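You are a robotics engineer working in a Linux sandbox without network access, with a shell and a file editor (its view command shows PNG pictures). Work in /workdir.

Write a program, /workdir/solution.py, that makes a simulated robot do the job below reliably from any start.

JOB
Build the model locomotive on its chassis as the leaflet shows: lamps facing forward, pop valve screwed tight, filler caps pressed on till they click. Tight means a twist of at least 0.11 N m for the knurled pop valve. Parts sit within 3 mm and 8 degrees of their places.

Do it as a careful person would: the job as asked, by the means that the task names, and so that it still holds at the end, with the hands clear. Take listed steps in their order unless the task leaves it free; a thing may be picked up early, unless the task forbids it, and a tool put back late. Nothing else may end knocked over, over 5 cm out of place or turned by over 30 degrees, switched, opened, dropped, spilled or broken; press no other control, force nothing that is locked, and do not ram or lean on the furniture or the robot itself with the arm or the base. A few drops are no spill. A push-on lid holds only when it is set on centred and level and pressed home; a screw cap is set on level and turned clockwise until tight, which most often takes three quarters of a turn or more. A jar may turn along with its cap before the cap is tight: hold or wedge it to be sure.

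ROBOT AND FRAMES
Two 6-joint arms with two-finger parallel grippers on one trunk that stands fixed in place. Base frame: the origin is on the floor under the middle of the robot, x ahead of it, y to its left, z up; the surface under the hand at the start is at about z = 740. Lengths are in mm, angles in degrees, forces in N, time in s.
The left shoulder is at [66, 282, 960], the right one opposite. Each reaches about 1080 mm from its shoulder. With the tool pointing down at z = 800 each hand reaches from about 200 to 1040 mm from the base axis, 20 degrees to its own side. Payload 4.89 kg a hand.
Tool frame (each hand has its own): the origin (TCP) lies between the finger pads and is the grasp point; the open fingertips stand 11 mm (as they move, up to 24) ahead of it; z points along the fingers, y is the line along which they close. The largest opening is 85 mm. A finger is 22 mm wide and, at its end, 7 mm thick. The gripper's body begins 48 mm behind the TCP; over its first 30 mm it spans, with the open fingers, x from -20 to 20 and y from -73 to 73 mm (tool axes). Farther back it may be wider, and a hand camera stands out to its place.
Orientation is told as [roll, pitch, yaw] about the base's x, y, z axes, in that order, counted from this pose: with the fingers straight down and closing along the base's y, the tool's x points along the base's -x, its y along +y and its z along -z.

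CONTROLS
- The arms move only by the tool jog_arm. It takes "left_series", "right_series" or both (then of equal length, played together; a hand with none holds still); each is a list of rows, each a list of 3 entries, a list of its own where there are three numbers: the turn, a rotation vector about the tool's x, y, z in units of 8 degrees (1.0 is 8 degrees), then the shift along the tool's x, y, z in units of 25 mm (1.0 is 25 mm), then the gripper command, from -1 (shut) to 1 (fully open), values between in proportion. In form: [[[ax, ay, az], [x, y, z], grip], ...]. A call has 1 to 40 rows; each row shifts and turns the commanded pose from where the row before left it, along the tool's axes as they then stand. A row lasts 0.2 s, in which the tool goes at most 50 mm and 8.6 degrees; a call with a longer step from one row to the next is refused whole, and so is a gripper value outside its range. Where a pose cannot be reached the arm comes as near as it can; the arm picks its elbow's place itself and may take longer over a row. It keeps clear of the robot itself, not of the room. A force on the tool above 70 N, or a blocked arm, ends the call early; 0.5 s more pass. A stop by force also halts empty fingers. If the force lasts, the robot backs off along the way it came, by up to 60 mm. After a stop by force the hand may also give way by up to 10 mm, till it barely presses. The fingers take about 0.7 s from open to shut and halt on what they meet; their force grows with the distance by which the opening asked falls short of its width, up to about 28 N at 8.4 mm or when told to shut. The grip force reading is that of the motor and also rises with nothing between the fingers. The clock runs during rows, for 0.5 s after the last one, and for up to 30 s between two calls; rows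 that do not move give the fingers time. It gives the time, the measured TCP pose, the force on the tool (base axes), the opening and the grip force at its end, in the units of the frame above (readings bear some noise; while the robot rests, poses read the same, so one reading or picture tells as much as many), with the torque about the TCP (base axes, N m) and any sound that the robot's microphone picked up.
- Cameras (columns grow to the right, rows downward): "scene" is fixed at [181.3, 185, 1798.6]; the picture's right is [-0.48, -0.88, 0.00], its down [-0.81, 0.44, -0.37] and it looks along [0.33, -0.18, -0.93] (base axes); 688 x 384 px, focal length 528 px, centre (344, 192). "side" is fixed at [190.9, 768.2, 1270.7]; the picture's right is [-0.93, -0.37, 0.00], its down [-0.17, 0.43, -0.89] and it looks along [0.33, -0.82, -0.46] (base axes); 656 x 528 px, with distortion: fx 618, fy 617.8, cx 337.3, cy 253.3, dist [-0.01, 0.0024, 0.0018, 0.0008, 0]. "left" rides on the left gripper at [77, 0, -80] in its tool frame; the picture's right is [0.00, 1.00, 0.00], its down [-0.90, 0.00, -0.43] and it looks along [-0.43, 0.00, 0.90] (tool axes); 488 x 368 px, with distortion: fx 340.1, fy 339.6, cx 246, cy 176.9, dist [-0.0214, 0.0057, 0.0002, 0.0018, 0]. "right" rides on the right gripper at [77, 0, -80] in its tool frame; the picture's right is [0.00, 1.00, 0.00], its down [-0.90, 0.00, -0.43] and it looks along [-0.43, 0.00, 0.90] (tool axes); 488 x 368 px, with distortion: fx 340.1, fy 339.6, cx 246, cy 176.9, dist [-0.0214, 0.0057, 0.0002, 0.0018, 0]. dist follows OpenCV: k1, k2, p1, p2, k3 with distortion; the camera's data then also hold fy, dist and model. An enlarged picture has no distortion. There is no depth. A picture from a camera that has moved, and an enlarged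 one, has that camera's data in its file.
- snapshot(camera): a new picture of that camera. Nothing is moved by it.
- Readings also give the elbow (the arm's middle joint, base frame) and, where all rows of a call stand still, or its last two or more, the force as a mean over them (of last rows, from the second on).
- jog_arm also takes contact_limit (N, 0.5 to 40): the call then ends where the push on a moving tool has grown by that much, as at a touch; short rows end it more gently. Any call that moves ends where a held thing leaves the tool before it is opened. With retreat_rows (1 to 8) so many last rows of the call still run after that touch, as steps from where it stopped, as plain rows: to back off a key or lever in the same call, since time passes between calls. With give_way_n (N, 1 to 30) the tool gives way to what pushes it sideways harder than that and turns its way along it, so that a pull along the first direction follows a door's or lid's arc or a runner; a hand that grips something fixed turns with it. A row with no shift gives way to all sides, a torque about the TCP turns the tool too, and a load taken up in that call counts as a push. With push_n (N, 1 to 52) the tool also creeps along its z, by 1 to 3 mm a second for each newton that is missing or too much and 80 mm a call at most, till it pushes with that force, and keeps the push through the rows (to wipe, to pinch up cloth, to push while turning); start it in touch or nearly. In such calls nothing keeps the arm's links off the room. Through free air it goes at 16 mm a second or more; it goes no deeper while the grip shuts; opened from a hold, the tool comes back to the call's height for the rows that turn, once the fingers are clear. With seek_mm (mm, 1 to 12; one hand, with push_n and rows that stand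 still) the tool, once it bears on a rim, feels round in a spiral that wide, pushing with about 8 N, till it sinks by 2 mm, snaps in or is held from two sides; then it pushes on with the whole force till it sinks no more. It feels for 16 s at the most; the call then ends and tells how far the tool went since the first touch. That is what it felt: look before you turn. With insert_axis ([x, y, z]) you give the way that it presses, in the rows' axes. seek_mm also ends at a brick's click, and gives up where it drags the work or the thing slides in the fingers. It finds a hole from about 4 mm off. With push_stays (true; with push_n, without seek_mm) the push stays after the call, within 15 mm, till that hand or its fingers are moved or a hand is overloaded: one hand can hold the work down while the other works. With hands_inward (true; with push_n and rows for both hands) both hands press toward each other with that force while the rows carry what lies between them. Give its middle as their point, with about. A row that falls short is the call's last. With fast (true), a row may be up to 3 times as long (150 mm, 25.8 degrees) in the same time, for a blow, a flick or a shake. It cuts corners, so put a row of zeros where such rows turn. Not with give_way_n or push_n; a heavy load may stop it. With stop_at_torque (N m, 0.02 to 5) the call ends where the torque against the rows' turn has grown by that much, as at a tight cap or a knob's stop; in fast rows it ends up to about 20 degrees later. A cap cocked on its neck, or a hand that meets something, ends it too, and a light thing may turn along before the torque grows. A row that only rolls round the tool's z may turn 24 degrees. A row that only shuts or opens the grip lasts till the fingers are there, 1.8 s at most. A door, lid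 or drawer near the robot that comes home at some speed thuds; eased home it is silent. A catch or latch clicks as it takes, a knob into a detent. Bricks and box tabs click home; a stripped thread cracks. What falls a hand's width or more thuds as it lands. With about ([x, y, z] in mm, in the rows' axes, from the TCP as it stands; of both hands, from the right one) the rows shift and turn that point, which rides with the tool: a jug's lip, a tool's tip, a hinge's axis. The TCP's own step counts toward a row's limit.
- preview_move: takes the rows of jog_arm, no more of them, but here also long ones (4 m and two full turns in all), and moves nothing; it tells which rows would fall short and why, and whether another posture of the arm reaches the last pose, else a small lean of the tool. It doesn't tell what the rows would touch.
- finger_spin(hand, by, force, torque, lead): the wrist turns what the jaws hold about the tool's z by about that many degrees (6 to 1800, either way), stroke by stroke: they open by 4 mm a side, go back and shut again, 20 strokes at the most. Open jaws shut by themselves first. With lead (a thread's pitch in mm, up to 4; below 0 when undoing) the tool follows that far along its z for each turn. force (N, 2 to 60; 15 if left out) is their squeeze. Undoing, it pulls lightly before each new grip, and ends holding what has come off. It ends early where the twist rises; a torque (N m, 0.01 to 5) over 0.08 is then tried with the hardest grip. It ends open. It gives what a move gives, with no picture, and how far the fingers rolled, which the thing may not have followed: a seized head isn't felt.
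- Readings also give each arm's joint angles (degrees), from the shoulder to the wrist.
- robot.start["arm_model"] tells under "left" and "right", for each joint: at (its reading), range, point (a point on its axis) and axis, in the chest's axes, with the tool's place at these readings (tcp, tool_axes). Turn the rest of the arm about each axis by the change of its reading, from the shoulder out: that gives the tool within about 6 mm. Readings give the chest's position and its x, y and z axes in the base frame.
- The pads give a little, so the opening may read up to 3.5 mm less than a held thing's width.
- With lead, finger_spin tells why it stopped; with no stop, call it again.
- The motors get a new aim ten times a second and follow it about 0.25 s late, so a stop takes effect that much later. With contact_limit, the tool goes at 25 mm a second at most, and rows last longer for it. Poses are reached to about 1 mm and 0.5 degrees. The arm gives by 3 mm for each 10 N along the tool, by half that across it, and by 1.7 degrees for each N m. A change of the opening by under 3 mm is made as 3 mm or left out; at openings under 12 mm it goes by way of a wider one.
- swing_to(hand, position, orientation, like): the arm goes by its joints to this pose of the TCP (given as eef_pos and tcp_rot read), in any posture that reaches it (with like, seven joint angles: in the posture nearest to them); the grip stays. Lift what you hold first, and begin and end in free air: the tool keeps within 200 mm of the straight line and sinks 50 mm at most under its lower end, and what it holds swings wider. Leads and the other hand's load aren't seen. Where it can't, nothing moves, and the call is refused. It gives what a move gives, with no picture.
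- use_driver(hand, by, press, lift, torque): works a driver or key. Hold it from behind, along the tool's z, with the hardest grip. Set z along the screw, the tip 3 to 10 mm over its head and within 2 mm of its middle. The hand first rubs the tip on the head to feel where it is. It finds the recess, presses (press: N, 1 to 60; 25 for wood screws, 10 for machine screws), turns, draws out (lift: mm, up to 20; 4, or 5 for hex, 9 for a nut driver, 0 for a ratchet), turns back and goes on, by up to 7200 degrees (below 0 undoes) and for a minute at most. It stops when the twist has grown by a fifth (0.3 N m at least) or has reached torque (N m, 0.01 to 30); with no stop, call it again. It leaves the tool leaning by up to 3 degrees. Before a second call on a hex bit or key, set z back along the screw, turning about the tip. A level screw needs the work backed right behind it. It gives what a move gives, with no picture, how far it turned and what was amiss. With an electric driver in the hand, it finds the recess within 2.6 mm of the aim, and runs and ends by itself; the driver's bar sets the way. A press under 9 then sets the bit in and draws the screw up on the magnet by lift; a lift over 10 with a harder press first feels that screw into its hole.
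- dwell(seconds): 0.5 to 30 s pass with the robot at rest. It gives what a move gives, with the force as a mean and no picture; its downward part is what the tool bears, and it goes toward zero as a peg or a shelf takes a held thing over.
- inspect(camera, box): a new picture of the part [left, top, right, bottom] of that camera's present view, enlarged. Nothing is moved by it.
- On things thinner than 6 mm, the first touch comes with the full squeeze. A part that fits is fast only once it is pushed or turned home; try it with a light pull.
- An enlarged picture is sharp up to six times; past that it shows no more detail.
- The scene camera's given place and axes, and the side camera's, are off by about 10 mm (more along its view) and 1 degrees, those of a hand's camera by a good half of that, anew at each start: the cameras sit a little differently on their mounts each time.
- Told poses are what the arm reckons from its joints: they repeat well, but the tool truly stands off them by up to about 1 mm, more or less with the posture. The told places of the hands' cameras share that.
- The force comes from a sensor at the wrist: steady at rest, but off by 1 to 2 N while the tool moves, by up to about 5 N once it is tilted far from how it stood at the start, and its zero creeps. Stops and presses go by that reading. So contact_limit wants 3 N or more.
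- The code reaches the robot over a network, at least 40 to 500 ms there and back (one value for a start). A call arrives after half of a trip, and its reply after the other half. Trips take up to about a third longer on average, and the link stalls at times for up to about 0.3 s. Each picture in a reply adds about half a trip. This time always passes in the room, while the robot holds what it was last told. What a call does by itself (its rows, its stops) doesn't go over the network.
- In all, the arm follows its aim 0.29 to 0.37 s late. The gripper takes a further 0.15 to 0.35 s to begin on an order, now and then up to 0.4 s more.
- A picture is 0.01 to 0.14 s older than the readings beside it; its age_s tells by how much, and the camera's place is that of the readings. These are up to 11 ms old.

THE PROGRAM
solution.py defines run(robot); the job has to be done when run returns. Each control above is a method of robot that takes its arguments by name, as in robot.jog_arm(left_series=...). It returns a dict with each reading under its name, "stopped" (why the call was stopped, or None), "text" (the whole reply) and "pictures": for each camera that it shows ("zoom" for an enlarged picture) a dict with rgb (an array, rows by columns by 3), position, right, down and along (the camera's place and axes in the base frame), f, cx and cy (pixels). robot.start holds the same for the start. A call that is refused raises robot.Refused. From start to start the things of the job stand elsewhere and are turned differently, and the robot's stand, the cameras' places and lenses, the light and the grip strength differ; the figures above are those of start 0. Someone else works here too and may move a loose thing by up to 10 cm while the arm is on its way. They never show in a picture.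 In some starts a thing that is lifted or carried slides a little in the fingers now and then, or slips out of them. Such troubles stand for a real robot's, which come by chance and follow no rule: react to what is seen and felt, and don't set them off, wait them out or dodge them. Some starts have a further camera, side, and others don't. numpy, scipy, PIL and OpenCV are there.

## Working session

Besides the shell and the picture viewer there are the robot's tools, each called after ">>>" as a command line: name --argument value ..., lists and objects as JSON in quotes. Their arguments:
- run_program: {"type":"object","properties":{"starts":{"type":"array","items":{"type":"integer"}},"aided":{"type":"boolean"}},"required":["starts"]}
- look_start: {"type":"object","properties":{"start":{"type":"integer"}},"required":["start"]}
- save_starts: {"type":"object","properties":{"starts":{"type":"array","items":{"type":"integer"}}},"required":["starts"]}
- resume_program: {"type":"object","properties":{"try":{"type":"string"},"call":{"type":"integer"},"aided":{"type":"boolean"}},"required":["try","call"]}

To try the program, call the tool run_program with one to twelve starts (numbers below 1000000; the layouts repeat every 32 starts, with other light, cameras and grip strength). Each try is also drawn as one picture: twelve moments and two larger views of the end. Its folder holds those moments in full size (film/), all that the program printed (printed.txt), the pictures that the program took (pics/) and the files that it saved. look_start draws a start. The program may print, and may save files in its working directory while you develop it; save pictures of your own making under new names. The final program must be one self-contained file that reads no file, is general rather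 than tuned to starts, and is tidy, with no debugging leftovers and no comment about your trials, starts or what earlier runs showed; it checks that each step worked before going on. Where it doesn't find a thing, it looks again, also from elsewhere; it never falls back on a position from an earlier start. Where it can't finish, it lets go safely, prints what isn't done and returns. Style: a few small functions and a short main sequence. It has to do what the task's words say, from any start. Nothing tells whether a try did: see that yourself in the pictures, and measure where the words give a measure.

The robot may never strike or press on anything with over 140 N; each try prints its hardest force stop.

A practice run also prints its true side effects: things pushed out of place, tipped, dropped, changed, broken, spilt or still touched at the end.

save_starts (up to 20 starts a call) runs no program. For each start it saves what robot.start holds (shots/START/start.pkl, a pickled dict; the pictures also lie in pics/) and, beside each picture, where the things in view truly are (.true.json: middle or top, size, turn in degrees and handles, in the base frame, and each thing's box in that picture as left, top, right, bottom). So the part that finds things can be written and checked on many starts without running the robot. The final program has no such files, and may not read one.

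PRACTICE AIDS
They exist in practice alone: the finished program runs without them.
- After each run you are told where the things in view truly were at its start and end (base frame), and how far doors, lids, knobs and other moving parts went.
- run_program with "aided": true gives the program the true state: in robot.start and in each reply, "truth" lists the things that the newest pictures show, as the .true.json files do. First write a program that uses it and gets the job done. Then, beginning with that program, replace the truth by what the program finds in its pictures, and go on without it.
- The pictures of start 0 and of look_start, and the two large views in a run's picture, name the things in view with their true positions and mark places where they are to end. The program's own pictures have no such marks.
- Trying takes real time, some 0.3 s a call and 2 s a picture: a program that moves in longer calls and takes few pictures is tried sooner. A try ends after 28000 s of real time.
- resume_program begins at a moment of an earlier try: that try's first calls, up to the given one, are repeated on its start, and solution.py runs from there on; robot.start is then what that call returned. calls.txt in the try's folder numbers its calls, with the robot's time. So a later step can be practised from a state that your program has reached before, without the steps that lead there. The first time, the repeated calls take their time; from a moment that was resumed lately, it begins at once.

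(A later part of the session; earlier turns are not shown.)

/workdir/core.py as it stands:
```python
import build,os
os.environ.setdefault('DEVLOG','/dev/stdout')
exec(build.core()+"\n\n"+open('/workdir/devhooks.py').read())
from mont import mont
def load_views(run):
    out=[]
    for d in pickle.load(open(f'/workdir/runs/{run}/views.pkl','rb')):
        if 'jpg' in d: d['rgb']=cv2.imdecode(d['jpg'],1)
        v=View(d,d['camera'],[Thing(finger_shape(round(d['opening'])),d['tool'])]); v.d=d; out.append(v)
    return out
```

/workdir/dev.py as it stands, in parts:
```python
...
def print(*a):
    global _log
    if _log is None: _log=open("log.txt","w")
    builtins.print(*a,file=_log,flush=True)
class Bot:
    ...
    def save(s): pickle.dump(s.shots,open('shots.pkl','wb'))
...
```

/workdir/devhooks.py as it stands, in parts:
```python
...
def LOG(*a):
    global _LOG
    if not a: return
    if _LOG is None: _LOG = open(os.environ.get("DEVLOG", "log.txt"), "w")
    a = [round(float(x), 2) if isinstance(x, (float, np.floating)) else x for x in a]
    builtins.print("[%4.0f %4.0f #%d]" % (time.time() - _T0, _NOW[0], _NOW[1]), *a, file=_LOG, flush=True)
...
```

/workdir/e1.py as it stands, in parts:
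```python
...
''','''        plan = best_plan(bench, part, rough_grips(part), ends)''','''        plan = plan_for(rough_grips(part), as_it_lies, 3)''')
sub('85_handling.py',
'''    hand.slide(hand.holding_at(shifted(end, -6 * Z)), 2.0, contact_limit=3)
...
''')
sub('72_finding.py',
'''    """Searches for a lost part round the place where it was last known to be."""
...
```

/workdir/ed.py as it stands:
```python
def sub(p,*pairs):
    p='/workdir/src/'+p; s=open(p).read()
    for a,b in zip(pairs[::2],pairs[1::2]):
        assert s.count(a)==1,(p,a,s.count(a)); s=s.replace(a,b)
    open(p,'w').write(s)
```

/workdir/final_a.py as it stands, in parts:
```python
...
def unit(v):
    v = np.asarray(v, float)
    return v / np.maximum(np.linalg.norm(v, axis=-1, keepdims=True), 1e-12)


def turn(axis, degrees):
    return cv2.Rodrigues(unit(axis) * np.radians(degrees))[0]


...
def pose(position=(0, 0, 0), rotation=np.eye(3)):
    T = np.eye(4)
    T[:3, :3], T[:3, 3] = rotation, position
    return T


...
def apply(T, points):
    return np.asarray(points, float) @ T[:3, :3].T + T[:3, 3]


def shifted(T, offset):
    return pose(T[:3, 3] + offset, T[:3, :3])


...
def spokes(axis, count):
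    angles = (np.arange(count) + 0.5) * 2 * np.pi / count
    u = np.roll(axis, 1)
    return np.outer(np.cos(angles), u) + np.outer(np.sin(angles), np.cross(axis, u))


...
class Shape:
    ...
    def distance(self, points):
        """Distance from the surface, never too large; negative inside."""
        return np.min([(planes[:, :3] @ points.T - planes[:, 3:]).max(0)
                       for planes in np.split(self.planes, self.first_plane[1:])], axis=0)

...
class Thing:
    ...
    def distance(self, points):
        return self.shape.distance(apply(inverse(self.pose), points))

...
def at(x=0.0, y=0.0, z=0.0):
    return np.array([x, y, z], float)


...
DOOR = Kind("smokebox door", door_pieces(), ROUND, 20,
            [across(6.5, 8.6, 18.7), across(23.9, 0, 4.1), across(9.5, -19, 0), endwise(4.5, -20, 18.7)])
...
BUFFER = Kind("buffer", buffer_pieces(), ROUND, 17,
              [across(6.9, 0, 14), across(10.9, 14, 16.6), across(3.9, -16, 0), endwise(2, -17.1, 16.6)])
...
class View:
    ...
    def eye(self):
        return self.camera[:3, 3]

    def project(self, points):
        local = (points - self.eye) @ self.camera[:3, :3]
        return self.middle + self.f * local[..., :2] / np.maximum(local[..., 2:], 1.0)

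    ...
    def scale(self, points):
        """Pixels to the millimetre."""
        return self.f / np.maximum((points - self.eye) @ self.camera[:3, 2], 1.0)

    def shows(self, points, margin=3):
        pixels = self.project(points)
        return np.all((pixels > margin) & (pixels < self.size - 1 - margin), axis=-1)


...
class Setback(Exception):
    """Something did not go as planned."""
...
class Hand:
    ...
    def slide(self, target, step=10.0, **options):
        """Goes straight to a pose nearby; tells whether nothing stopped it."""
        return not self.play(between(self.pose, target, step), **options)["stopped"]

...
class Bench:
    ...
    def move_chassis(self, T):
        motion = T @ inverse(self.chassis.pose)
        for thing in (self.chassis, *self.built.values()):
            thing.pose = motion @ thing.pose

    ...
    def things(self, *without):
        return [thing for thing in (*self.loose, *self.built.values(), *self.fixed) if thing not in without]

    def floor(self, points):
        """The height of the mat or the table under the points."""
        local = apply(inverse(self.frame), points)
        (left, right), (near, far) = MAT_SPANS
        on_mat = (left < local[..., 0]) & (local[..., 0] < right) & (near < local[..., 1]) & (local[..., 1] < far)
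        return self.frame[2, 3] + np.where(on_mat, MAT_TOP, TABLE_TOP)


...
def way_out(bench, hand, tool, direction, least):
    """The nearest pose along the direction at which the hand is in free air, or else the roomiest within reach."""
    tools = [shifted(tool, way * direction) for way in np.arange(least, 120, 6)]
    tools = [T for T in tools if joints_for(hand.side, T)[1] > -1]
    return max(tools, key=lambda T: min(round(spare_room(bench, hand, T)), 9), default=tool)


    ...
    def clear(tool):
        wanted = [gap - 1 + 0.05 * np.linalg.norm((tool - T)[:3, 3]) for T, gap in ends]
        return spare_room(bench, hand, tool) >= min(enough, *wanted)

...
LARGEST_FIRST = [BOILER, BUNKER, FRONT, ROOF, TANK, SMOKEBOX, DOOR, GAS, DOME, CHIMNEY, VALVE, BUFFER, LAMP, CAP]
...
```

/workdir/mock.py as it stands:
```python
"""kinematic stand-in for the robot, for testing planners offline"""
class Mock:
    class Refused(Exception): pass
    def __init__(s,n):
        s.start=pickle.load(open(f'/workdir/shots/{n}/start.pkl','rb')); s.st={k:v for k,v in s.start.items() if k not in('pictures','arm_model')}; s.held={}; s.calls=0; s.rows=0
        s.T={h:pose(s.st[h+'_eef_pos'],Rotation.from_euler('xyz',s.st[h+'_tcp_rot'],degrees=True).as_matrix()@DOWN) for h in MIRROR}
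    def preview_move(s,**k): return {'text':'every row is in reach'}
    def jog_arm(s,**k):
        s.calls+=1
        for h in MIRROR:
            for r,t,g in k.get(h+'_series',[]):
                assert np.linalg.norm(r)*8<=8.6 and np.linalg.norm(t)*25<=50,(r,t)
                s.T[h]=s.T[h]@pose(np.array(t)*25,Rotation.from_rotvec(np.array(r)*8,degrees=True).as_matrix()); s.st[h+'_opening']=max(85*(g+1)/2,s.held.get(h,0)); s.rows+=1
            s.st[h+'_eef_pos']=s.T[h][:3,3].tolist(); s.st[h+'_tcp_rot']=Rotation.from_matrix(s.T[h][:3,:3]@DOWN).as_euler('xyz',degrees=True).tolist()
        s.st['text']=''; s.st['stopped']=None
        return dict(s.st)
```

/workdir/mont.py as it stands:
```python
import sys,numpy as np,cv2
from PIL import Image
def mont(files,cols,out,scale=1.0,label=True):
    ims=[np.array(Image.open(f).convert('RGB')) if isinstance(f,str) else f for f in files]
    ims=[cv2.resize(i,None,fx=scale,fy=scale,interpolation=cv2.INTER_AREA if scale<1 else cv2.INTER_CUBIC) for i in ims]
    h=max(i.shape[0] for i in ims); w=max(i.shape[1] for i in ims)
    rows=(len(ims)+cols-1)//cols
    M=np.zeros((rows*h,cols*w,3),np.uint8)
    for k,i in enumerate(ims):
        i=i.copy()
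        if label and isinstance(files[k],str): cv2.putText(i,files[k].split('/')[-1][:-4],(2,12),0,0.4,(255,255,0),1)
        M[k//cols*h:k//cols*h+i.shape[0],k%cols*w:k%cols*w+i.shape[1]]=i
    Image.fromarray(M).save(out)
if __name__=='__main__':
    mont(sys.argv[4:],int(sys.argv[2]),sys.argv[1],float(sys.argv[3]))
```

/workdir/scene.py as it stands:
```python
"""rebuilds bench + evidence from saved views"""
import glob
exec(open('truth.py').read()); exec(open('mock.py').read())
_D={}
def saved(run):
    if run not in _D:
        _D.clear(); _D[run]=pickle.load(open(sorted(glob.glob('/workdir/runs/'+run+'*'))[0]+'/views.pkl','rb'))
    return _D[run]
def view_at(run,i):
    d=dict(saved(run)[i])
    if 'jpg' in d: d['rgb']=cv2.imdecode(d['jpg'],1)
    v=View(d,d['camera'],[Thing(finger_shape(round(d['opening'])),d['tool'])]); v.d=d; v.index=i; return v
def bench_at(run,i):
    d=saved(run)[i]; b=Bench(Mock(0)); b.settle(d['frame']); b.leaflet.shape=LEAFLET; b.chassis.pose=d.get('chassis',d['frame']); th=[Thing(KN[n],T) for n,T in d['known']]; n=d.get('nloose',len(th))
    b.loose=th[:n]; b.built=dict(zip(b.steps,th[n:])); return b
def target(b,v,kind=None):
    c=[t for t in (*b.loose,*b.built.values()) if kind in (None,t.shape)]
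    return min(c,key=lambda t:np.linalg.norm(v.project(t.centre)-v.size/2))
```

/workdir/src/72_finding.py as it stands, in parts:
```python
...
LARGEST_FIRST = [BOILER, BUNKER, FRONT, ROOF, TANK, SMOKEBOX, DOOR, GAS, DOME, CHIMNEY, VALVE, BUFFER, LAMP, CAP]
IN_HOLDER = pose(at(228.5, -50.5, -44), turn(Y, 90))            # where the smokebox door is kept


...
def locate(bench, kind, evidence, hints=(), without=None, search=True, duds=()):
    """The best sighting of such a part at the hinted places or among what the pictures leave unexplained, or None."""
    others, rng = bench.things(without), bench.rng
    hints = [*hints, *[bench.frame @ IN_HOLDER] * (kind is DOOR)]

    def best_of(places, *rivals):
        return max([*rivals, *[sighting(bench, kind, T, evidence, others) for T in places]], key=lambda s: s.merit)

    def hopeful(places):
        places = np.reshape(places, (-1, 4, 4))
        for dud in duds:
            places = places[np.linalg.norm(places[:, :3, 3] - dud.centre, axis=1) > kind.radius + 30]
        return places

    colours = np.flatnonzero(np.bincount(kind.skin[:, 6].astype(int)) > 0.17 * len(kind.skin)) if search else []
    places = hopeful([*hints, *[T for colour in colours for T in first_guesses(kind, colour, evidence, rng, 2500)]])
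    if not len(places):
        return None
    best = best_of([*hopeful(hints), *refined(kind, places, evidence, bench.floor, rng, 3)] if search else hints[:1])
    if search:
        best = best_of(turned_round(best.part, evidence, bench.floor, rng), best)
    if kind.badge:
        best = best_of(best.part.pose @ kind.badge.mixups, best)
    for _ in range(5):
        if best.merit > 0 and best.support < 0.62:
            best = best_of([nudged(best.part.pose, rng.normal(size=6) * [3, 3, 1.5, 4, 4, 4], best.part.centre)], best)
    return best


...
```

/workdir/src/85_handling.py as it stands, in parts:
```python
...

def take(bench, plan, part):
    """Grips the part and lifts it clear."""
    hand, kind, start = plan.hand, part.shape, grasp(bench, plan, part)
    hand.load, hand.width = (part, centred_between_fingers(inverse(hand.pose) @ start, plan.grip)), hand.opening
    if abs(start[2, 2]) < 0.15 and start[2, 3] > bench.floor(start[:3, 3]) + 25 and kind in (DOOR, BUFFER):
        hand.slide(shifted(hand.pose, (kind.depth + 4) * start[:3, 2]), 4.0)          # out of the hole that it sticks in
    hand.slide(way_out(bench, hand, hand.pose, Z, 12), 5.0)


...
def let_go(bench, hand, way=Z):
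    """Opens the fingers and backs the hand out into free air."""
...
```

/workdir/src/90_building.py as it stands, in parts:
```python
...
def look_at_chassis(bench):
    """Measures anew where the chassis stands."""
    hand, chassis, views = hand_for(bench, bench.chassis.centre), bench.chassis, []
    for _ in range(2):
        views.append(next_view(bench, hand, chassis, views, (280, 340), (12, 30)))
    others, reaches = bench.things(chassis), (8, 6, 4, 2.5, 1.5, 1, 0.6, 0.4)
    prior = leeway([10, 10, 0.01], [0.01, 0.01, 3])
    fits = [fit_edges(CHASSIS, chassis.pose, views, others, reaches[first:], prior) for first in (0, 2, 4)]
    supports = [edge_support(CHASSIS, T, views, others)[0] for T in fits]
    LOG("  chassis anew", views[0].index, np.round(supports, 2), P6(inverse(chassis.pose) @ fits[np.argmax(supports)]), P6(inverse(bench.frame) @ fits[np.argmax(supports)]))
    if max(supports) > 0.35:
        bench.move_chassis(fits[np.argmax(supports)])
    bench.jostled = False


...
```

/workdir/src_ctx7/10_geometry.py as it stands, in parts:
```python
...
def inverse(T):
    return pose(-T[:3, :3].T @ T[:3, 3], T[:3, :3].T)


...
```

View /workdir/v/a.png

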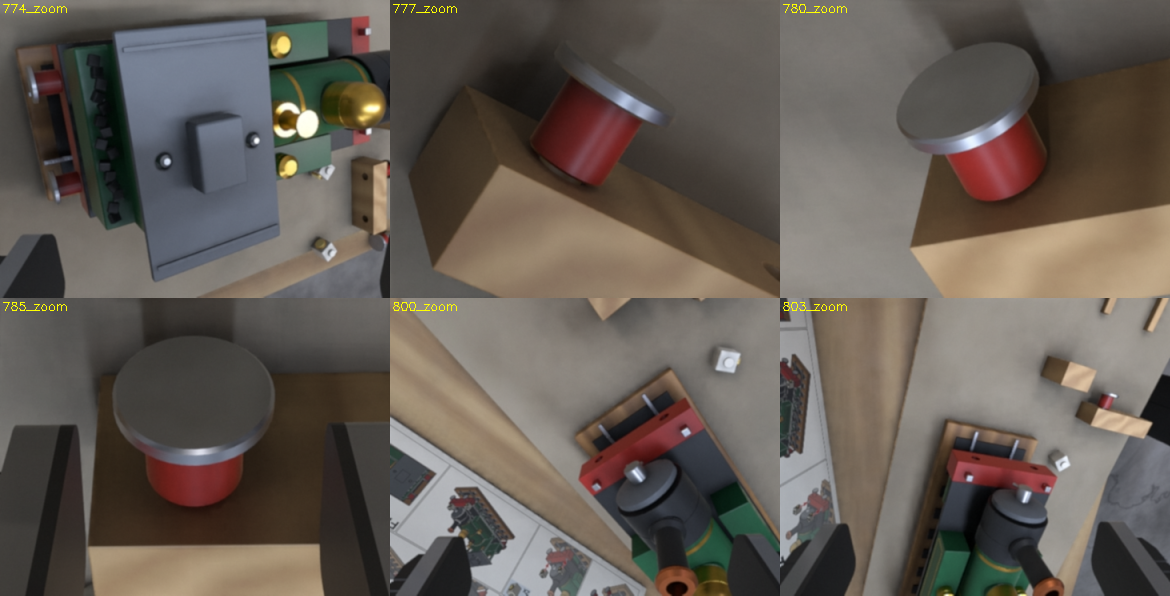

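```bash
cd /workdir; export OMP_NUM_THREADS=1 OPENBLAS_NUM_THREADS=1 DEVLOG=/tmp/x.log; cat runs/0{2[5-9],3[0-2]}*/log.txt | grep "chassis anew" | sed 's/.*anew [0-9]* \[//; s/\].*//' | awk '{m=$1; if($2>m)m=$2; if($3>m)m=$3; print m}' | sort -n | awk '{a[NR]=$1} END{print NR,a[1],a[2],a[3],a[5],a[int(NR/2)]}'; python3 -c "
from core import *
print([(k.name,round(k.weight,2)) for k in LARGEST_FIRST])"; cat devhooks.py | head -70; cat src/35_colours.py | grep -n "def spot_chassis" -A32
```

```text
225 0.72 0.73 0.74 0.76 0.84
[('boiler', np.float64(5.45)), ('coal bunker', np.float64(2.34)), ('cab front', np.float64(1.13)), ('cab roof', np.float64(0.78)), ('side tank', np.float64(1.68)), ('smokebox', np.float64(2.49)), ('smokebox door', np.float64(0.47)), ('gas tank', np.float64(0.36)), ('dome', np.float64(0.39)), ('chimney', np.float64(0.31)), ('pop valve', np.float64(0.12)), ('buffer', np.float64(0.09)), ('lamp', np.float64(0.13)), ('filler cap', np.float64(0.06))]
import builtins, time, pickle, os, traceback
_LOG = None; _T0 = time.time(); _NOW = [0.0, 0]; SAVED = []
np.set_printoptions(precision=2, suppress=True, linewidth=200)
def LOG(*a):
    global _LOG
    if not a: return
    if _LOG is None: _LOG = open(os.environ.get("DEVLOG", "log.txt"), "w")
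    a = [round(float(x), 2) if isinstance(x, (float, np.floating)) else x for x in a]
    builtins.print("[%4.0f %4.0f #%d]" % (time.time() - _T0, _NOW[0], _NOW[1]), *a, file=_LOG, flush=True)
def P6(T): return np.r_[T[:3, 3], turn_vector(T)].round(2)
class Spy:
    """passes calls on, counts them and logs stops and sounds"""
    def __init__(s, robot): s._r = robot; s.start = robot.start; s.Refused = robot.Refused; s.last = robot.start
    def __getattr__(s, name):
        f = getattr(s._r, name)
        def call(**k):
            r = f(**k); _NOW[1] += 1; s.last = r
            if 'time_s' in r: _NOW[0] = r['time_s']
            extra = {n: v for n, v in r.items() if not n.startswith(('left', 'right', 'chest')) and n not in ('text', 'pictures', 'time_s', 'truth', 'stops so far') and v}
            if extra or name == 'finger_spin' or 'seek_mm' in k or 'out of reach' in r['text'] or 'fall short' in r['text']:
                LOG('   <', name, {n: v for n, v in k.items() if 'series' not in n}, extra, '|', ' / '.join(l for l in r['text'].splitlines() if not l.startswith(('left_', 'right_', 'chest', 'time_s', 'left joints', 'right joints')))[:330])
            return r
        return call
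_view = Hand.view_of
def _saved_view(self, *a):
    v = _view(self, *a); v.index = len(SAVED); v.call = _NOW[1]
    SAVED.append(dict(call=_NOW[1], side=self.side, jpg=cv2.imencode('.png', v.rgb, [cv2.IMWRITE_PNG_COMPRESSION, 1])[1], f=v.f, cx=v.middle[0], cy=v.middle[1], camera=v.camera, tool=self.pose, opening=self.opening,
                      truth=self.robot.last.get('truth'), known=[(getattr(t.shape, 'name', ''), t.pose.copy()) for t in (BENCH[0].loose + list(BENCH[0].built.values()))], nloose=len(BENCH[0].loose),
                      frame=BENCH[0].frame.copy(), chassis=BENCH[0].chassis.pose.copy(), cast=self.cast, held=self.load and self.load[0].shape.name, by=traceback.extract_stack()[-4:-1][::-1].__repr__().count('overlook') and 'overlook' or [f.name for f in traceback.extract_stack()[-5:-1]]))
    return v
Hand.view_of = _saved_view
BENCH = []
_init = Bench.__init__
def _binit(self, robot): _init(self, robot); BENCH[:] = [self]
Bench.__init__ = _binit
def dump(): pickle.dump(SAVED, open('views.pkl', 'wb'))
def overlay(view, things, scale=1, others=()):
    im = cv2.resize(view.rgb, None, fx=scale, fy=scale, interpolation=cv2.INTER_CUBIC)
    for t in things:
        e = visible_edges(t.shape, t.pose, view, [o for o in others if o is not t])
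        for u in view.project(apply(t.pose, e[:, :3])): cv2.circle(im, tuple(np.round((u + .5) * scale - .5).astype(int)), 0 if scale < 2 else 1, (0, 255, 255), -1)
    return im
_run = run
def run(robot):
    try: _run(Spy(robot))
    except Exception: LOG(traceback.format_exc())
    dump()
170:def spot_chassis(view, height):
171-    """Where the picture shows a plain deck with a red beam at about this height, and how clearly (up to 1)."""
172-    shades, rng = shades_of(view), np.random.default_rng(0)
173-    deck, beam = grid(spaced(-128, 106, 18), spaced(-56, 56, 18)), grid((108, 116), spaced(-54, 54, 12))
174-    rim = np.vstack([grid(spaced(-124, 122, 20), (-61, 61)), grid((-132, 130), spaced(-54, 54, 12))])
175-
176-    def placed(guesses):
177-        return poses(np.c_[guesses[:, :2], np.full(len(guesses), height)],
178-                     Rotation.from_rotvec(np.outer(guesses[:, 2], Z)).as_matrix())
179-
180-    def clarity(guesses):
181-        T, found = placed(guesses), []
182-        for points in (deck, beam, rim):
183-            pixels = view.project(np.einsum("nij,kj->nki", T[:, :3, :2], points) + T[:, None, :3, 3])
184-            u, v = np.moveaxis(np.clip(pixels / 2 + 0.5, 0, np.array(shades.shape[1::-1]) - 1).astype(int), -1, 0)
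185-            found.append(shades[v, u])
186-        deck_off, beam_off, rim_off = (part - np.median(found[0], 1, keepdims=True) for part in found)
187-        plain, outside = (1 / (1 + np.sum((off / [0.25, 0.05, 0.05]) ** 2, -1) ** 2) for off in (deck_off, rim_off))
188-        red, beyond = (np.clip((off[..., 1] - np.abs(off[..., 2])) / 0.35, 0, 1) for off in (beam_off, rim_off))
189-        return plain.mean(1) * red.mean(1) * (1 - 0.7 * (outside + beyond).mean(1))
190-
191-    redness = shades[..., 1] - shades[..., 2]
192-    rays = view.rays(2 * np.argwhere(redness > np.median(redness) + 0.25)[:, ::-1])
193-    rays = rays[rays[:, 2] < -0.2]
194-    if not len(rays):
195-        return pose(), 0.0
196-    rays, yaws = rays[rng.integers(len(rays), size=12000)], rng.uniform(0, 2 * np.pi, 12000)
197-    beams = view.eye + rays * ((height - view.eye[2]) / rays[:, 2:])
198-    guesses = np.c_[beams[:, :2] - 112 * np.c_[np.cos(yaws), np.sin(yaws)], yaws]
199-    for spread in (10, 6, 4, 2, 1, 0):
200-        guesses = np.repeat(guesses[np.argsort(-clarity(guesses))[:40]], 30, axis=0)
201-        guesses += spread * rng.normal(size=guesses.shape) * [1, 1, 0.008]
202-    return placed(guesses)[0], clarity(guesses[:1])[0]
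```

```bash
cd /workdir; export OMP_NUM_THREADS=1 OPENBLAS_NUM_THREADS=1 DEVLOG=/tmp/x.log; grep -n "IN_HOLDER" src/*.py x_*.py sim.py | cut -c1-150; python3 - <<'E'
from ed import sub
sub('72_finding.py','''IN_HOLDER = pose(at(228.5, -50.5, -44), turn(Y, 90))            # where the smokebox door is kept
''','''HOLDERS = [(DOOR, at(228.5, -50.5, -44)), (BUFFER, at(193.3, -112.5, -52)), (BUFFER, at(193.3, -162.5, -52))]
''',
'''*[bench.frame @ IN_HOLDER] * (kind is DOOR)]''','''*[bench.frame @ pose(hole, turn(Y, 90)) for owner, hole in HOLDERS if owner is kind]]''')
sub('85_handling.py','''def take(bench, plan, part):
    """Grips the part and lifts it clear."""
''','''def is_plugged_in(bench, part):
    """Whether the part's shank sticks in a hole, be it in a holder or in the model."""
    tip = apply(part.pose, [(1.5 - part.shape.depth) * Z])
    return part.shape in (DOOR, BUFFER) and any(thing.distance(tip)[0] < 0 for thing in bench.things(part))


def take(bench, plan, part):
    """Grips the part and lifts it clear."""
''',
'''    if abs(start[2, 2]) < 0.15 and start[2, 3] > bench.floor(start[:3, 3]) + 25 and kind in (DOOR, BUFFER):
        hand.slide(shifted(hand.pose, (kind.depth + 4) * start[:3, 2]), 4.0)          # out of the hole that it sticks in
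    hand.slide(way_out(bench, hand, hand.pose, Z, 12), 5.0)
''','''    if is_plugged_in(bench, part):
        LOG("  plugged in")
        hand.slide(shifted(hand.pose, (kind.depth + 4) * start[:3, 2]), 4.0)
    low, pull = hand.pose, 5 + 1.5 * kind.weight + min(len(hand.tried), 8)
    if not hand.slide(way_out(bench, hand, low, Z, 12), 5.0, contact_limit=pull):
        hand.slide(low, 4.0)
        let_go(bench, hand)
        raise Setback(f"the {kind.name} is caught on something")
    LOG("  lifted", kind.name, hand.force, "limit", pull)
''')
sub('90_building.py','''    if max(supports) > 0.35:
        bench.move_chassis(fits[np.argmax(supports)])
    bench.jostled = False
''','''    if max(supports) < 0.35:
        raise Setback("the chassis is not where it was")
    bench.move_chassis(fits[np.argmax(supports)])
    bench.jostled = False
''')
E
python3 build.py dev; P=runs/033_start17/pics; ls $P | grep png | sort -n | sed -n '18,24p' | tr '\n' ' '
```

```text
src/72_finding.py:4:IN_HOLDER = pose(at(228.5, -50.5, -44), turn(Y, 90))            # where the smokebox door is kept
src/72_finding.py:73:    hints = [*hints, *[bench.frame @ IN_HOLDER] * (kind is DOOR)]
sim.py:52:        if kind is DOOR and rng.random()<.5: b.loose.append(Thing(kind,b.frame@IN_HOLDER)); continue
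2447 lines
058_zoom.png 059_zoom.png 060_zoom.png 064_zoom.png 065_zoom.png 066_zoom.png 067_zoom.png 
```

```bash
cd /workdir; export OMP_NUM_THREADS=1 OPENBLAS_NUM_THREADS=1 DEVLOG=/tmp/x.log; sed -i 's/b.frame@IN_HOLDER/b.frame@pose(HOLDERS[0][1],turn(Y,90))/' sim.py; cat > t55.py <<'E'
from core import *
exec(open('scene.py').read())
R='032_start104'; D=saved(R); out=[]
for i,d in enumerate(D):
    F=d['frame']; eye=apply(inverse(F),d['camera'][:3,3])
    if eye[0]>300:
        v=view_at(R,i); pts=apply(F,[[193,-112.5,-52],[193,-162.5,-52]])
        if v.shows(pts).all(): out.append((-v.scale(pts[0]),i))
print(sorted(out)[:5]); ims=[]
for _,i in sorted(out)[:2]:
    v=view_at(R,i); F=v.d['frame']; im=cv2.resize(v.rgb,None,fx=3,fy=3,interpolation=cv2.INTER_CUBIC)
    for y in (-112.5,-162.5):
        for u in v.project(apply(F,at(193,y,-52)+4.2*spokes(X,16))): cv2.circle(im,tuple(np.round(u*3+1).astype(int)),1,(0,255,255),-1)
    c=(v.project(apply(F,at(193,-137,-52)))*3).astype(int); ims.append(cv2.copyMakeBorder(im,300,300,300,300,0)[c[1]+60:c[1]+540,c[0]+40:c[0]+560])
from PIL import Image; Image.fromarray(np.hstack(ims)).save('v/a.png')
E
python3 t55.py
```

```text
[]Traceback (most recent call last):
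  File "/workdir/t55.py", line 15, in <module>
    from PIL import Image; Image.fromarray(np.hstack(ims)).save('v/a.png')
                                           ~~~~~~~~~^^^^^
    return _nx.concatenate(arrs, 1, dtype=dtype, casting=casting)
           ~~~~~~~~~~~~~~~^^^^^^^^^^^^^^^^^^^^^^^^^^^^^^^^^^^^^^^
ValueError: need at least one array to concatenate
```

View /workdir/v/a.png

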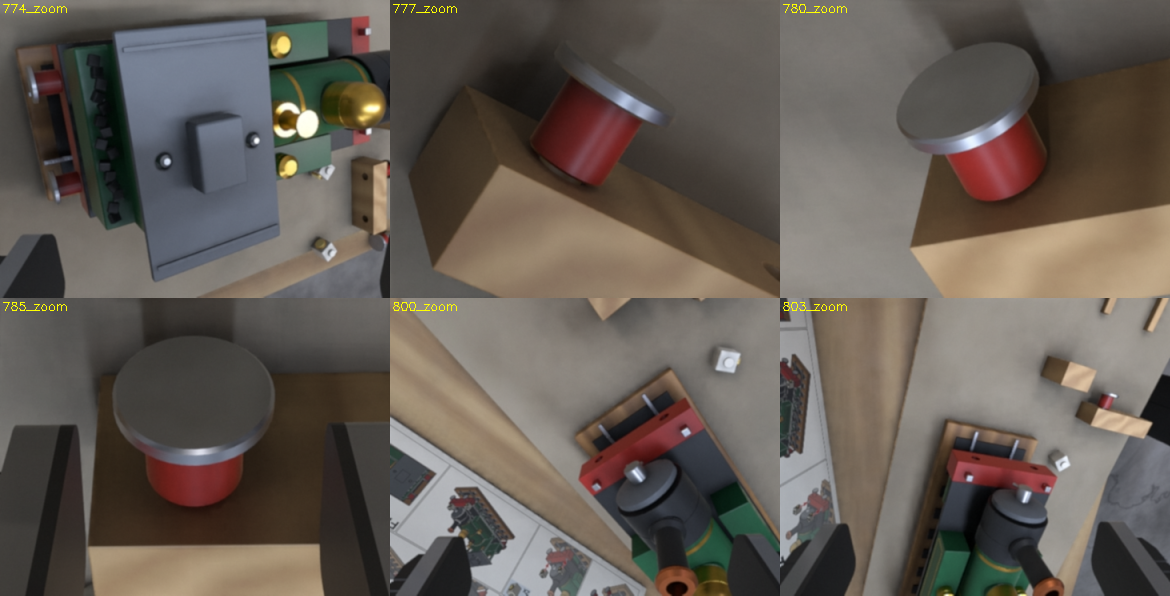

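```bash
cd /workdir; export OMP_NUM_THREADS=1 OPENBLAS_NUM_THREADS=1 DEVLOG=/tmp/x.log; cat > t55.py <<'E'
from core import *
exec(open('scene.py').read())
R='032_start104'; D=saved(R); out=[]
for i,d in enumerate(D):
    F=d['frame']; eye=apply(inverse(F),d['camera'][:3,3]); x=193 if eye[0]>183 else 173
    r=eye-at(x,-137,-52); v=view_at(R,i); pts=apply(F,[[x,-112.5,-52],[x,-162.5,-52]])
    if v.shows(pts).all(): out.append((-v.scale(pts[0])*abs(unit(r)[0]),i,x))
print(sorted(out)[:5]); ims=[]
for _,i,x in sorted(out)[:2]:
    v=view_at(R,i); F=v.d['frame']; im=cv2.resize(v.rgb,None,fx=3,fy=3,interpolation=cv2.INTER_CUBIC)
    for y in (-112.5,-162.5):
        for u in v.project(apply(F,at(x,y,-52)+4.2*spokes(X,16))): cv2.circle(im,tuple(np.round(u*3+1).astype(int)),1,(0,255,255),-1)
    c=(v.project(apply(F,at(x,-137,-52)))*3).astype(int); ims.append(cv2.copyMakeBorder(im,300,300,300,300,0)[c[1]+60:c[1]+540,c[0]+40:c[0]+560])
from PIL import Image; Image.fromarray(np.hstack(ims)).save('v/b.png')
E
python3 t55.py
```

```text
[(np.float64(-0.9714238841205539), 194, 173), (np.float64(-0.7845745229717432), 152, 173), (np.float64(-0.7152129343807201), 9, 173), (np.float64(-0.6181631176717329), 1, 173), (np.float64(-0.49936584263240863), 200, 173)]
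```

View /workdir/v/b.png

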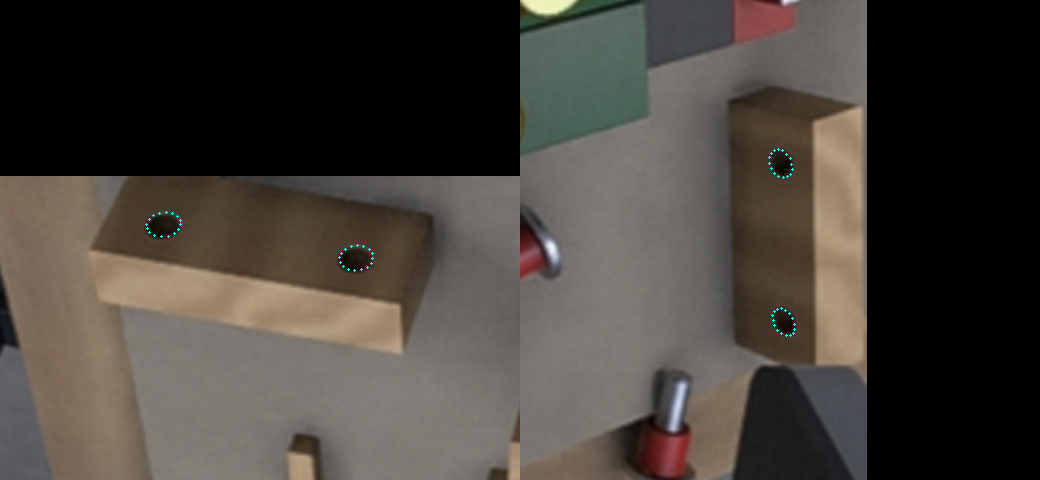

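```bash
cd /workdir; export OMP_NUM_THREADS=1 OPENBLAS_NUM_THREADS=1 DEVLOG=/tmp/x.log; cat > t56.py <<'E'
from core import *
exec(open('scene.py').read())
# top-down mosaic of the board: median over the late views of several runs
gx,gy=np.meshgrid(np.arange(-370,370,0.6),np.arange(110,-200,-0.6)); P=np.stack([gx,gy,0*gx-72],-1).reshape(-1,3); st=[]
for R in ('032_start104','032_start102','032_start100','032_start101'):
    D=saved(R)
    for i,d in enumerate(D):
        if d['by']=='overlook' or i>len(D)-17:
            v=view_at(R,i); W=apply(d['frame'],P); ok=v.shows(W)
            if ok.mean()<0.03: continue
            u=v.project(W).astype(np.float32).reshape(*gx.shape,2); im=cv2.remap(v.rgb,u[...,0],u[...,1],cv2.INTER_LINEAR).astype(np.float16)
            im[~ok.reshape(gx.shape)]=np.nan; st.append(im)
print(len(st)); st=np.array(st); out=np.concatenate([np.nanmedian(st[:,k:k+40].astype(np.float32),0) for k in range(0,st.shape[1],40)])
from PIL import Image; Image.fromarray(np.clip(np.nan_to_num(out)*1.4,0,255).astype(np.uint8)).save('v/b.png')
E
python3 t56.py 2>&1 | tail -1
```

```text
172
```

View /workdir/v/b.png

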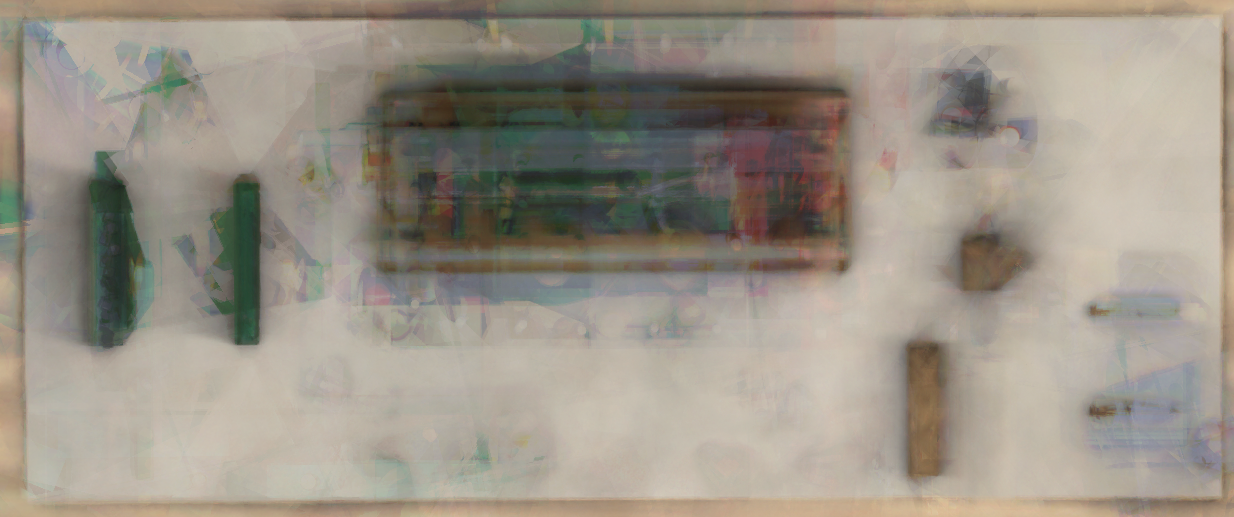

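>>> run_program --starts '[17,49,81,48,52,105]'

```text
start 17: the program ran to its end; ended at 2013 s after 1108 calls; force stops 0; side effects: none; picture: runs/034_start17/film.png
truly, at the start (base frame, mm): side tank middle [512.0, 316.0, 752.0], turned 178.0 degrees; side tank middle [536.0, 59.0, 767.0], turned 104.0 degrees; green boiler middle [771.0, 331.0, 765.0], turned 159.0 degrees; black smokebox middle [730.0, -283.0, 786.0], turned -90.0 degrees; smokebox door middle [650.0, -249.0, 768.0], turned -139.0 degrees; copper capped chimney middle [694.0, -480.0, 763.0], turned 20.0 degrees; brass dome middle [696.0, -353.0, 764.0], turned 67.0 degrees; red gas tank middle [509.0, -40.0, 771.0], turned -153.0 degrees; cab front middle [633.0, 142.0, 797.0], turned -90.0 degrees; coal bunker middle [633.0, 227.0, 797.0], turned -90.0 degrees; cab roof middle [599.0, -481.0, 753.0], turned -3.0 degrees; front buffer middle [467.0, -309.0, 747.0], turned 88.0 degrees; white head lamp middle [587.0, -199.0, 761.0], turned 135.0 degrees; front buffer middle [568.0, -273.0, 769.0], turned -90.0 degrees; white head lamp middle [496.0, -199.0, 761.0], turned 31.0 degrees; tank filler cap middle [617.0, 104.0, 755.0], turned 31.0 degrees
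truly, at the end (base frame, mm): side tank middle [642.0, -80.0, 839.0], turned -90.0 degrees; side tank middle [719.0, -80.0, 839.0], turned -90.0 degrees; green boiler middle [680.0, -85.0, 857.0], turned -90.0 degrees; black smokebox middle [680.0, -161.0, 858.0], turned -90.0 degrees; smokebox door middle [680.0, -181.0, 855.0], turned -90.0 degrees; copper capped chimney middle [681.0, -161.0, 906.0], turned -79.0 degrees; brass dome middle [681.0, -107.0, 895.0], turned 5.0 degrees; red gas tank middle [680.0, 3.0, 843.0], turned -170.0 degrees; cab front middle [681.0, -20.0, 869.0], turned -90.0 degrees; coal bunker middle [681.0, 31.0, 869.0], turned -90.0 degrees; cab roof middle [681.0, 1.0, 919.0], turned 90.0 degrees; front buffer middle [648.0, -202.0, 807.0], turned -90.0 degrees; white head lamp middle [721.0, -192.0, 833.0], turned -91.0 degrees; front buffer middle [712.0, -202.0, 807.0], turned -90.0 degrees; white head lamp middle [639.0, -192.0, 833.0], turned -90.0 degrees; tank filler cap middle [642.0, -80.0, 858.0], turned -6.0 degrees
Setback: the side tank has left the fingers.
Setback: something lies under the boiler.
Not set down yet: something lies under the boiler.
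The locomotive is built.

start 49: the program ran to its end; ended at 1729 s after 914 calls; force stops 0; side effects: none; picture: runs/034_start49/film.png
truly, at the start (base frame, mm): side tank middle [512.0, 316.0, 752.0], turned 178.0 degrees; side tank middle [536.0, 59.0, 767.0], turned 104.0 degrees; green boiler middle [771.0, 331.0, 765.0], turned 159.0 degrees; black smokebox middle [730.0, -283.0, 786.0], turned -90.0 degrees; smokebox door middle [650.0, -249.0, 768.0], turned -139.0 degrees; copper capped chimney middle [694.0, -480.0, 763.0], turned 20.0 degrees; brass dome middle [696.0, -353.0, 764.0], turned 67.0 degrees; red gas tank middle [509.0, -40.0, 771.0], turned -153.0 degrees; cab front middle [633.0, 142.0, 797.0], turned -90.0 degrees; coal bunker middle [633.0, 227.0, 797.0], turned -90.0 degrees; cab roof middle [599.0, -481.0, 753.0], turned -3.0 degrees; front buffer middle [467.0, -309.0, 747.0], turned 88.0 degrees; white head lamp middle [587.0, -199.0, 761.0], turned 135.0 degrees; front buffer middle [568.0, -273.0, 769.0], turned -90.0 degrees; white head lamp middle [496.0, -199.0, 761.0], turned 31.0 degrees; tank filler cap middle [617.0, 104.0, 755.0], turned 31.0 degrees
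truly, at the end (base frame, mm): side tank middle [641.0, -80.0, 839.0], turned 90.0 degrees; side tank middle [719.0, -80.0, 839.0], turned -90.0 degrees; green boiler middle [680.0, -85.0, 857.0], turned -90.0 degrees; black smokebox middle [680.0, -160.0, 858.0], turned -89.0 degrees; smokebox door middle [681.0, -180.0, 855.0], turned -89.0 degrees; copper capped chimney middle [680.0, -160.0, 906.0], turned -104.0 degrees; brass dome middle [681.0, -106.0, 895.0], turned 40.0 degrees; red gas tank middle [680.0, 4.0, 843.0], turned -76.0 degrees; cab front middle [681.0, -20.0, 869.0], turned -90.0 degrees; coal bunker middle [681.0, 31.0, 869.0], turned -90.0 degrees; cab roof middle [681.0, 3.0, 919.0], turned 90.0 degrees; front buffer middle [648.0, -202.0, 807.0], turned -90.0 degrees; white head lamp middle [722.0, -191.0, 833.0], turned -90.0 degrees; front buffer middle [713.0, -202.0, 807.0], turned -90.0 degrees; white head lamp middle [639.0, -191.0, 833.0], turned -90.0 degrees; tank filler cap middle [641.0, -80.0, 858.0], turned -24.0 degrees
Setback: the pop valve has left the fingers.
The locomotive is built.

start 81: the program ran to its end; ended at 1730 s after 895 calls; force stops 0; side effects: none; picture: runs/034_start81/film.png
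truly, at the start (base frame, mm): side tank middle [512.0, 316.0, 752.0], turned 178.0 degrees; side tank middle [536.0, 59.0, 767.0], turned 104.0 degrees; green boiler middle [771.0, 331.0, 765.0], turned 159.0 degrees; black smokebox middle [730.0, -283.0, 786.0], turned -90.0 degrees; smokebox door middle [650.0, -249.0, 768.0], turned -139.0 degrees; copper capped chimney middle [694.0, -480.0, 763.0], turned 20.0 degrees; brass dome middle [696.0, -353.0, 764.0], turned 67.0 degrees; red gas tank middle [509.0, -40.0, 771.0], turned -153.0 degrees; cab front middle [633.0, 142.0, 797.0], turned -90.0 degrees; coal bunker middle [633.0, 227.0, 797.0], turned -90.0 degrees; cab roof middle [599.0, -481.0, 753.0], turned -3.0 degrees; front buffer middle [467.0, -309.0, 747.0], turned 88.0 degrees; white head lamp middle [587.0, -199.0, 761.0], turned 135.0 degrees; front buffer middle [568.0, -273.0, 769.0], turned -90.0 degrees; white head lamp middle [496.0, -199.0, 761.0], turned 31.0 degrees; tank filler cap middle [617.0, 104.0, 755.0], turned 31.0 degrees
truly, at the end (base frame, mm): side tank middle [641.0, -80.0, 839.0], turned 90.0 degrees; side tank middle [719.0, -80.0, 839.0], turned 90.0 degrees; green boiler middle [680.0, -85.0, 857.0], turned -90.0 degrees; black smokebox middle [680.0, -161.0, 858.0], turned -90.0 degrees; smokebox door middle [680.0, -181.0, 855.0], turned -90.0 degrees; copper capped chimney middle [680.0, -161.0, 906.0], turned -108.0 degrees; brass dome middle [680.0, -107.0, 895.0], turned 120.0 degrees; red gas tank middle [680.0, 3.0, 843.0], turned 153.0 degrees; cab front middle [680.0, -20.0, 869.0], turned -90.0 degrees; coal bunker middle [680.0, 31.0, 869.0], turned -90.0 degrees; cab roof middle [680.0, 2.0,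 919.0], turned 90.0 degrees; front buffer middle [648.0, -202.0, 807.0], turned -91.0 degrees; white head lamp middle [721.0, -192.0, 833.0], turned -90.0 degrees; front buffer middle [712.0, -202.0, 807.0], turned -90.0 degrees; white head lamp middle [639.0, -192.0, 833.0], turned -90.0 degrees; tank filler cap middle [641.0, -80.0, 858.0], turned -126.0 degrees
The locomotive is built.

start 48: the program ran to its end; ended at 1703 s after 959 calls; force stops 0; side effects: none; picture: runs/034_start48/film.png
truly, at the start (base frame, mm): side tank middle [492.0, 369.0, 763.0], turned 75.0 degrees; side tank middle [406.0, 102.0, 767.0], turned -10.0 degrees; green boiler middle [590.0, 325.0, 785.0], turned -95.0 degrees; black smokebox middle [550.0, -225.0, 786.0], turned -99.0 degrees; smokebox door middle [422.0, -266.0, 768.0], turned -19.0 degrees; copper capped chimney middle [641.0, -448.0, 763.0], turned -2.0 degrees; brass dome middle [602.0, -294.0, 764.0], turned 116.0 degrees; red gas tank middle [618.0, -232.0, 771.0], turned -120.0 degrees; cab front middle [483.0, 192.0, 797.0], turned -90.0 degrees; coal bunker middle [483.0, 277.0, 797.0], turned -90.0 degrees; cab roof middle [389.0, -411.0, 757.0], turned -176.0 degrees; front buffer middle [390.0, -109.0, 756.0], turned -168.0 degrees; white head lamp middle [619.0, -34.0, 761.0], turned 72.0 degrees; front buffer middle [368.0, 37.0, 756.0], turned -160.0 degrees; white head lamp middle [435.0, -190.0, 761.0], turned 83.0 degrees; tank filler cap middle [435.0, 52.0, 755.0], turned -90.0 degrees
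truly, at the end (base frame, mm): side tank middle [491.0, -30.0, 839.0], turned -90.0 degrees; side tank middle [569.0, -30.0, 839.0], turned -90.0 degrees; green boiler middle [530.0, -35.0, 857.0], turned -89.0 degrees; black smokebox middle [530.0, -111.0, 858.0], turned -90.0 degrees; smokebox door middle [530.0, -131.0, 855.0], turned -90.0 degrees; copper capped chimney middle [530.0, -111.0, 906.0], turned -120.0 degrees; brass dome middle [530.0, -57.0, 895.0], turned 89.0 degrees; red gas tank middle [530.0, 53.0, 843.0], turned 54.0 degrees; cab front middle [530.0, 30.0, 869.0], turned -90.0 degrees; coal bunker middle [530.0, 81.0, 869.0], turned -90.0 degrees; cab roof middle [529.0, 53.0, 919.0], turned 89.0 degrees; front buffer middle [562.0, -153.0, 807.0], turned -90.0 degrees; white head lamp middle [490.0, -142.0, 833.0], turned -90.0 degrees; front buffer middle [499.0, -153.0, 807.0], turned -87.0 degrees; white head lamp middle [571.0, -142.0, 833.0], turned -90.0 degrees; tank filler cap middle [491.0, -30.0, 858.0], turned -72.0 degrees
Setback: the side tank is no longer where it was.
Setback: the filler cap has left the fingers.
Setback: the pop valve has left the fingers.
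The locomotive is built.

start 52: the program ran to its end; ended at 1642 s after 835 calls; force stops 0; side effects: none; picture: runs/034_start52/film.png
truly, at the start (base frame, mm): side tank middle [488.0, 186.0, 767.0], turned 112.0 degrees; side tank middle [476.0, 24.0, 767.0], turned -134.0 degrees; green boiler middle [693.0, 182.0, 785.0], turned -90.0 degrees; black smokebox middle [666.0, -261.0, 786.0], turned 114.0 degrees; smokebox door middle [508.0, -296.0, 768.0], turned -140.0 degrees; copper capped chimney middle [655.0, -390.0, 772.0], turned -78.0 degrees; brass dome middle [444.0, -392.0, 764.0], turned 166.0 degrees; red gas tank middle [518.0, -60.0, 771.0], turned -35.0 degrees; cab front middle [583.0, 142.0, 797.0], turned -90.0 degrees; coal bunker middle [583.0, 227.0, 797.0], turned -90.0 degrees; cab roof middle [629.0, -479.0, 753.0], turned -180.0 degrees; front buffer middle [404.0, -251.0, 746.0], turned -2.0 degrees; white head lamp middle [444.0, -183.0, 761.0], turned 173.0 degrees; front buffer middle [580.0, -253.0, 757.0], turned 35.0 degrees; white head lamp middle [713.0, 67.0, 761.0], turned 73.0 degrees; tank filler cap middle [609.0, 96.0, 755.0], turned -180.0 degrees
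truly, at the end (base frame, mm): side tank middle [592.0, -79.0, 839.0], turned -90.0 degrees; side tank middle [670.0, -79.0, 839.0], turned -90.0 degrees; green boiler middle [630.0, -84.0, 857.0], turned -90.0 degrees; black smokebox middle [630.0, -160.0, 858.0], turned -91.0 degrees; smokebox door middle [630.0, -180.0, 855.0], turned -91.0 degrees; copper capped chimney middle [630.0, -160.0, 906.0], turned 93.0 degrees; brass dome middle [631.0, -106.0, 895.0], turned 126.0 degrees; red gas tank middle [630.0, 4.0, 843.0], turned 70.0 degrees; cab front middle [631.0, -20.0, 869.0], turned -90.0 degrees; coal bunker middle [631.0, 32.0, 869.0], turned -90.0 degrees; cab roof middle [630.0, 3.0, 919.0], turned -89.0 degrees; front buffer middle [598.0, -202.0, 807.0], turned -89.0 degrees; white head lamp middle [671.0, -191.0, 833.0], turned -90.0 degrees; front buffer middle [662.0, -202.0, 807.0], turned -90.0 degrees; white head lamp middle [589.0, -191.0, 833.0], turned -90.0 degrees; tank filler cap middle [592.0, -79.0, 859.0], turned 61.0 degrees
The locomotive is built.

start 105: the program ran to its end; ended at 1631 s after 875 calls; force stops 0; side effects: none; picture: runs/034_start105/film.png
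truly, at the start (base frame, mm): side tank middle [603.0, 344.0, 758.0], turned 142.0 degrees; side tank middle [466.0, 61.0, 767.0], turned -36.0 degrees; green boiler middle [703.0, 211.0, 785.0], turned 5.0 degrees; black smokebox middle [703.0, -269.0, 786.0], turned -55.0 degrees; smokebox door middle [580.0, -308.0, 777.0], turned -90.0 degrees; copper capped chimney middle [677.0, -419.0, 772.0], turned 42.0 degrees; brass dome middle [639.0, -484.0, 755.0], turned 144.0 degrees; red gas tank middle [506.0, -61.0, 771.0], turned 111.0 degrees; cab front middle [583.0, 142.0, 797.0], turned -90.0 degrees; coal bunker middle [583.0, 227.0, 797.0], turned -90.0 degrees; cab roof middle [463.0, -394.0, 761.0], turned -152.0 degrees; front buffer middle [484.0, -291.0, 756.0], turned 5.0 degrees; white head lamp middle [456.0, -193.0, 761.0], turned 47.0 degrees; front buffer middle [510.0, -236.0, 756.0], turned 0.0 degrees; white head lamp middle [441.0, -154.0, 761.0], turned -66.0 degrees; tank filler cap middle [551.0, 35.0, 755.0], turned 99.0 degrees
truly, at the end (base frame, mm): side tank middle [591.0, -80.0, 839.0], turned 90.0 degrees; side tank middle [669.0, -80.0, 839.0], turned 90.0 degrees; green boiler middle [630.0, -85.0, 857.0], turned -89.0 degrees; black smokebox middle [630.0, -161.0, 858.0], turned -90.0 degrees; smokebox door middle [630.0, -181.0, 855.0], turned -91.0 degrees; copper capped chimney middle [630.0, -161.0, 906.0], turned -68.0 degrees; brass dome middle [630.0, -107.0, 895.0], turned -162.0 degrees; red gas tank middle [630.0, 3.0, 843.0], turned 88.0 degrees; cab front middle [630.0, -20.0, 869.0], turned -90.0 degrees; coal bunker middle [630.0, 31.0, 869.0], turned -90.0 degrees; cab roof middle [631.0, 2.0, 919.0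], turned 90.0 degrees; front buffer middle [662.0, -202.0, 807.0], turned -90.0 degrees; white head lamp middle [671.0, -193.0, 833.0], turned -90.0 degrees; front buffer middle [598.0, -203.0, 807.0], turned -91.0 degrees; white head lamp middle [589.0, -192.0, 833.0], turned -89.0 degrees; tank filler cap middle [669.0, -80.0, 858.0], turned 84.0 degrees
The locomotive is built.
```

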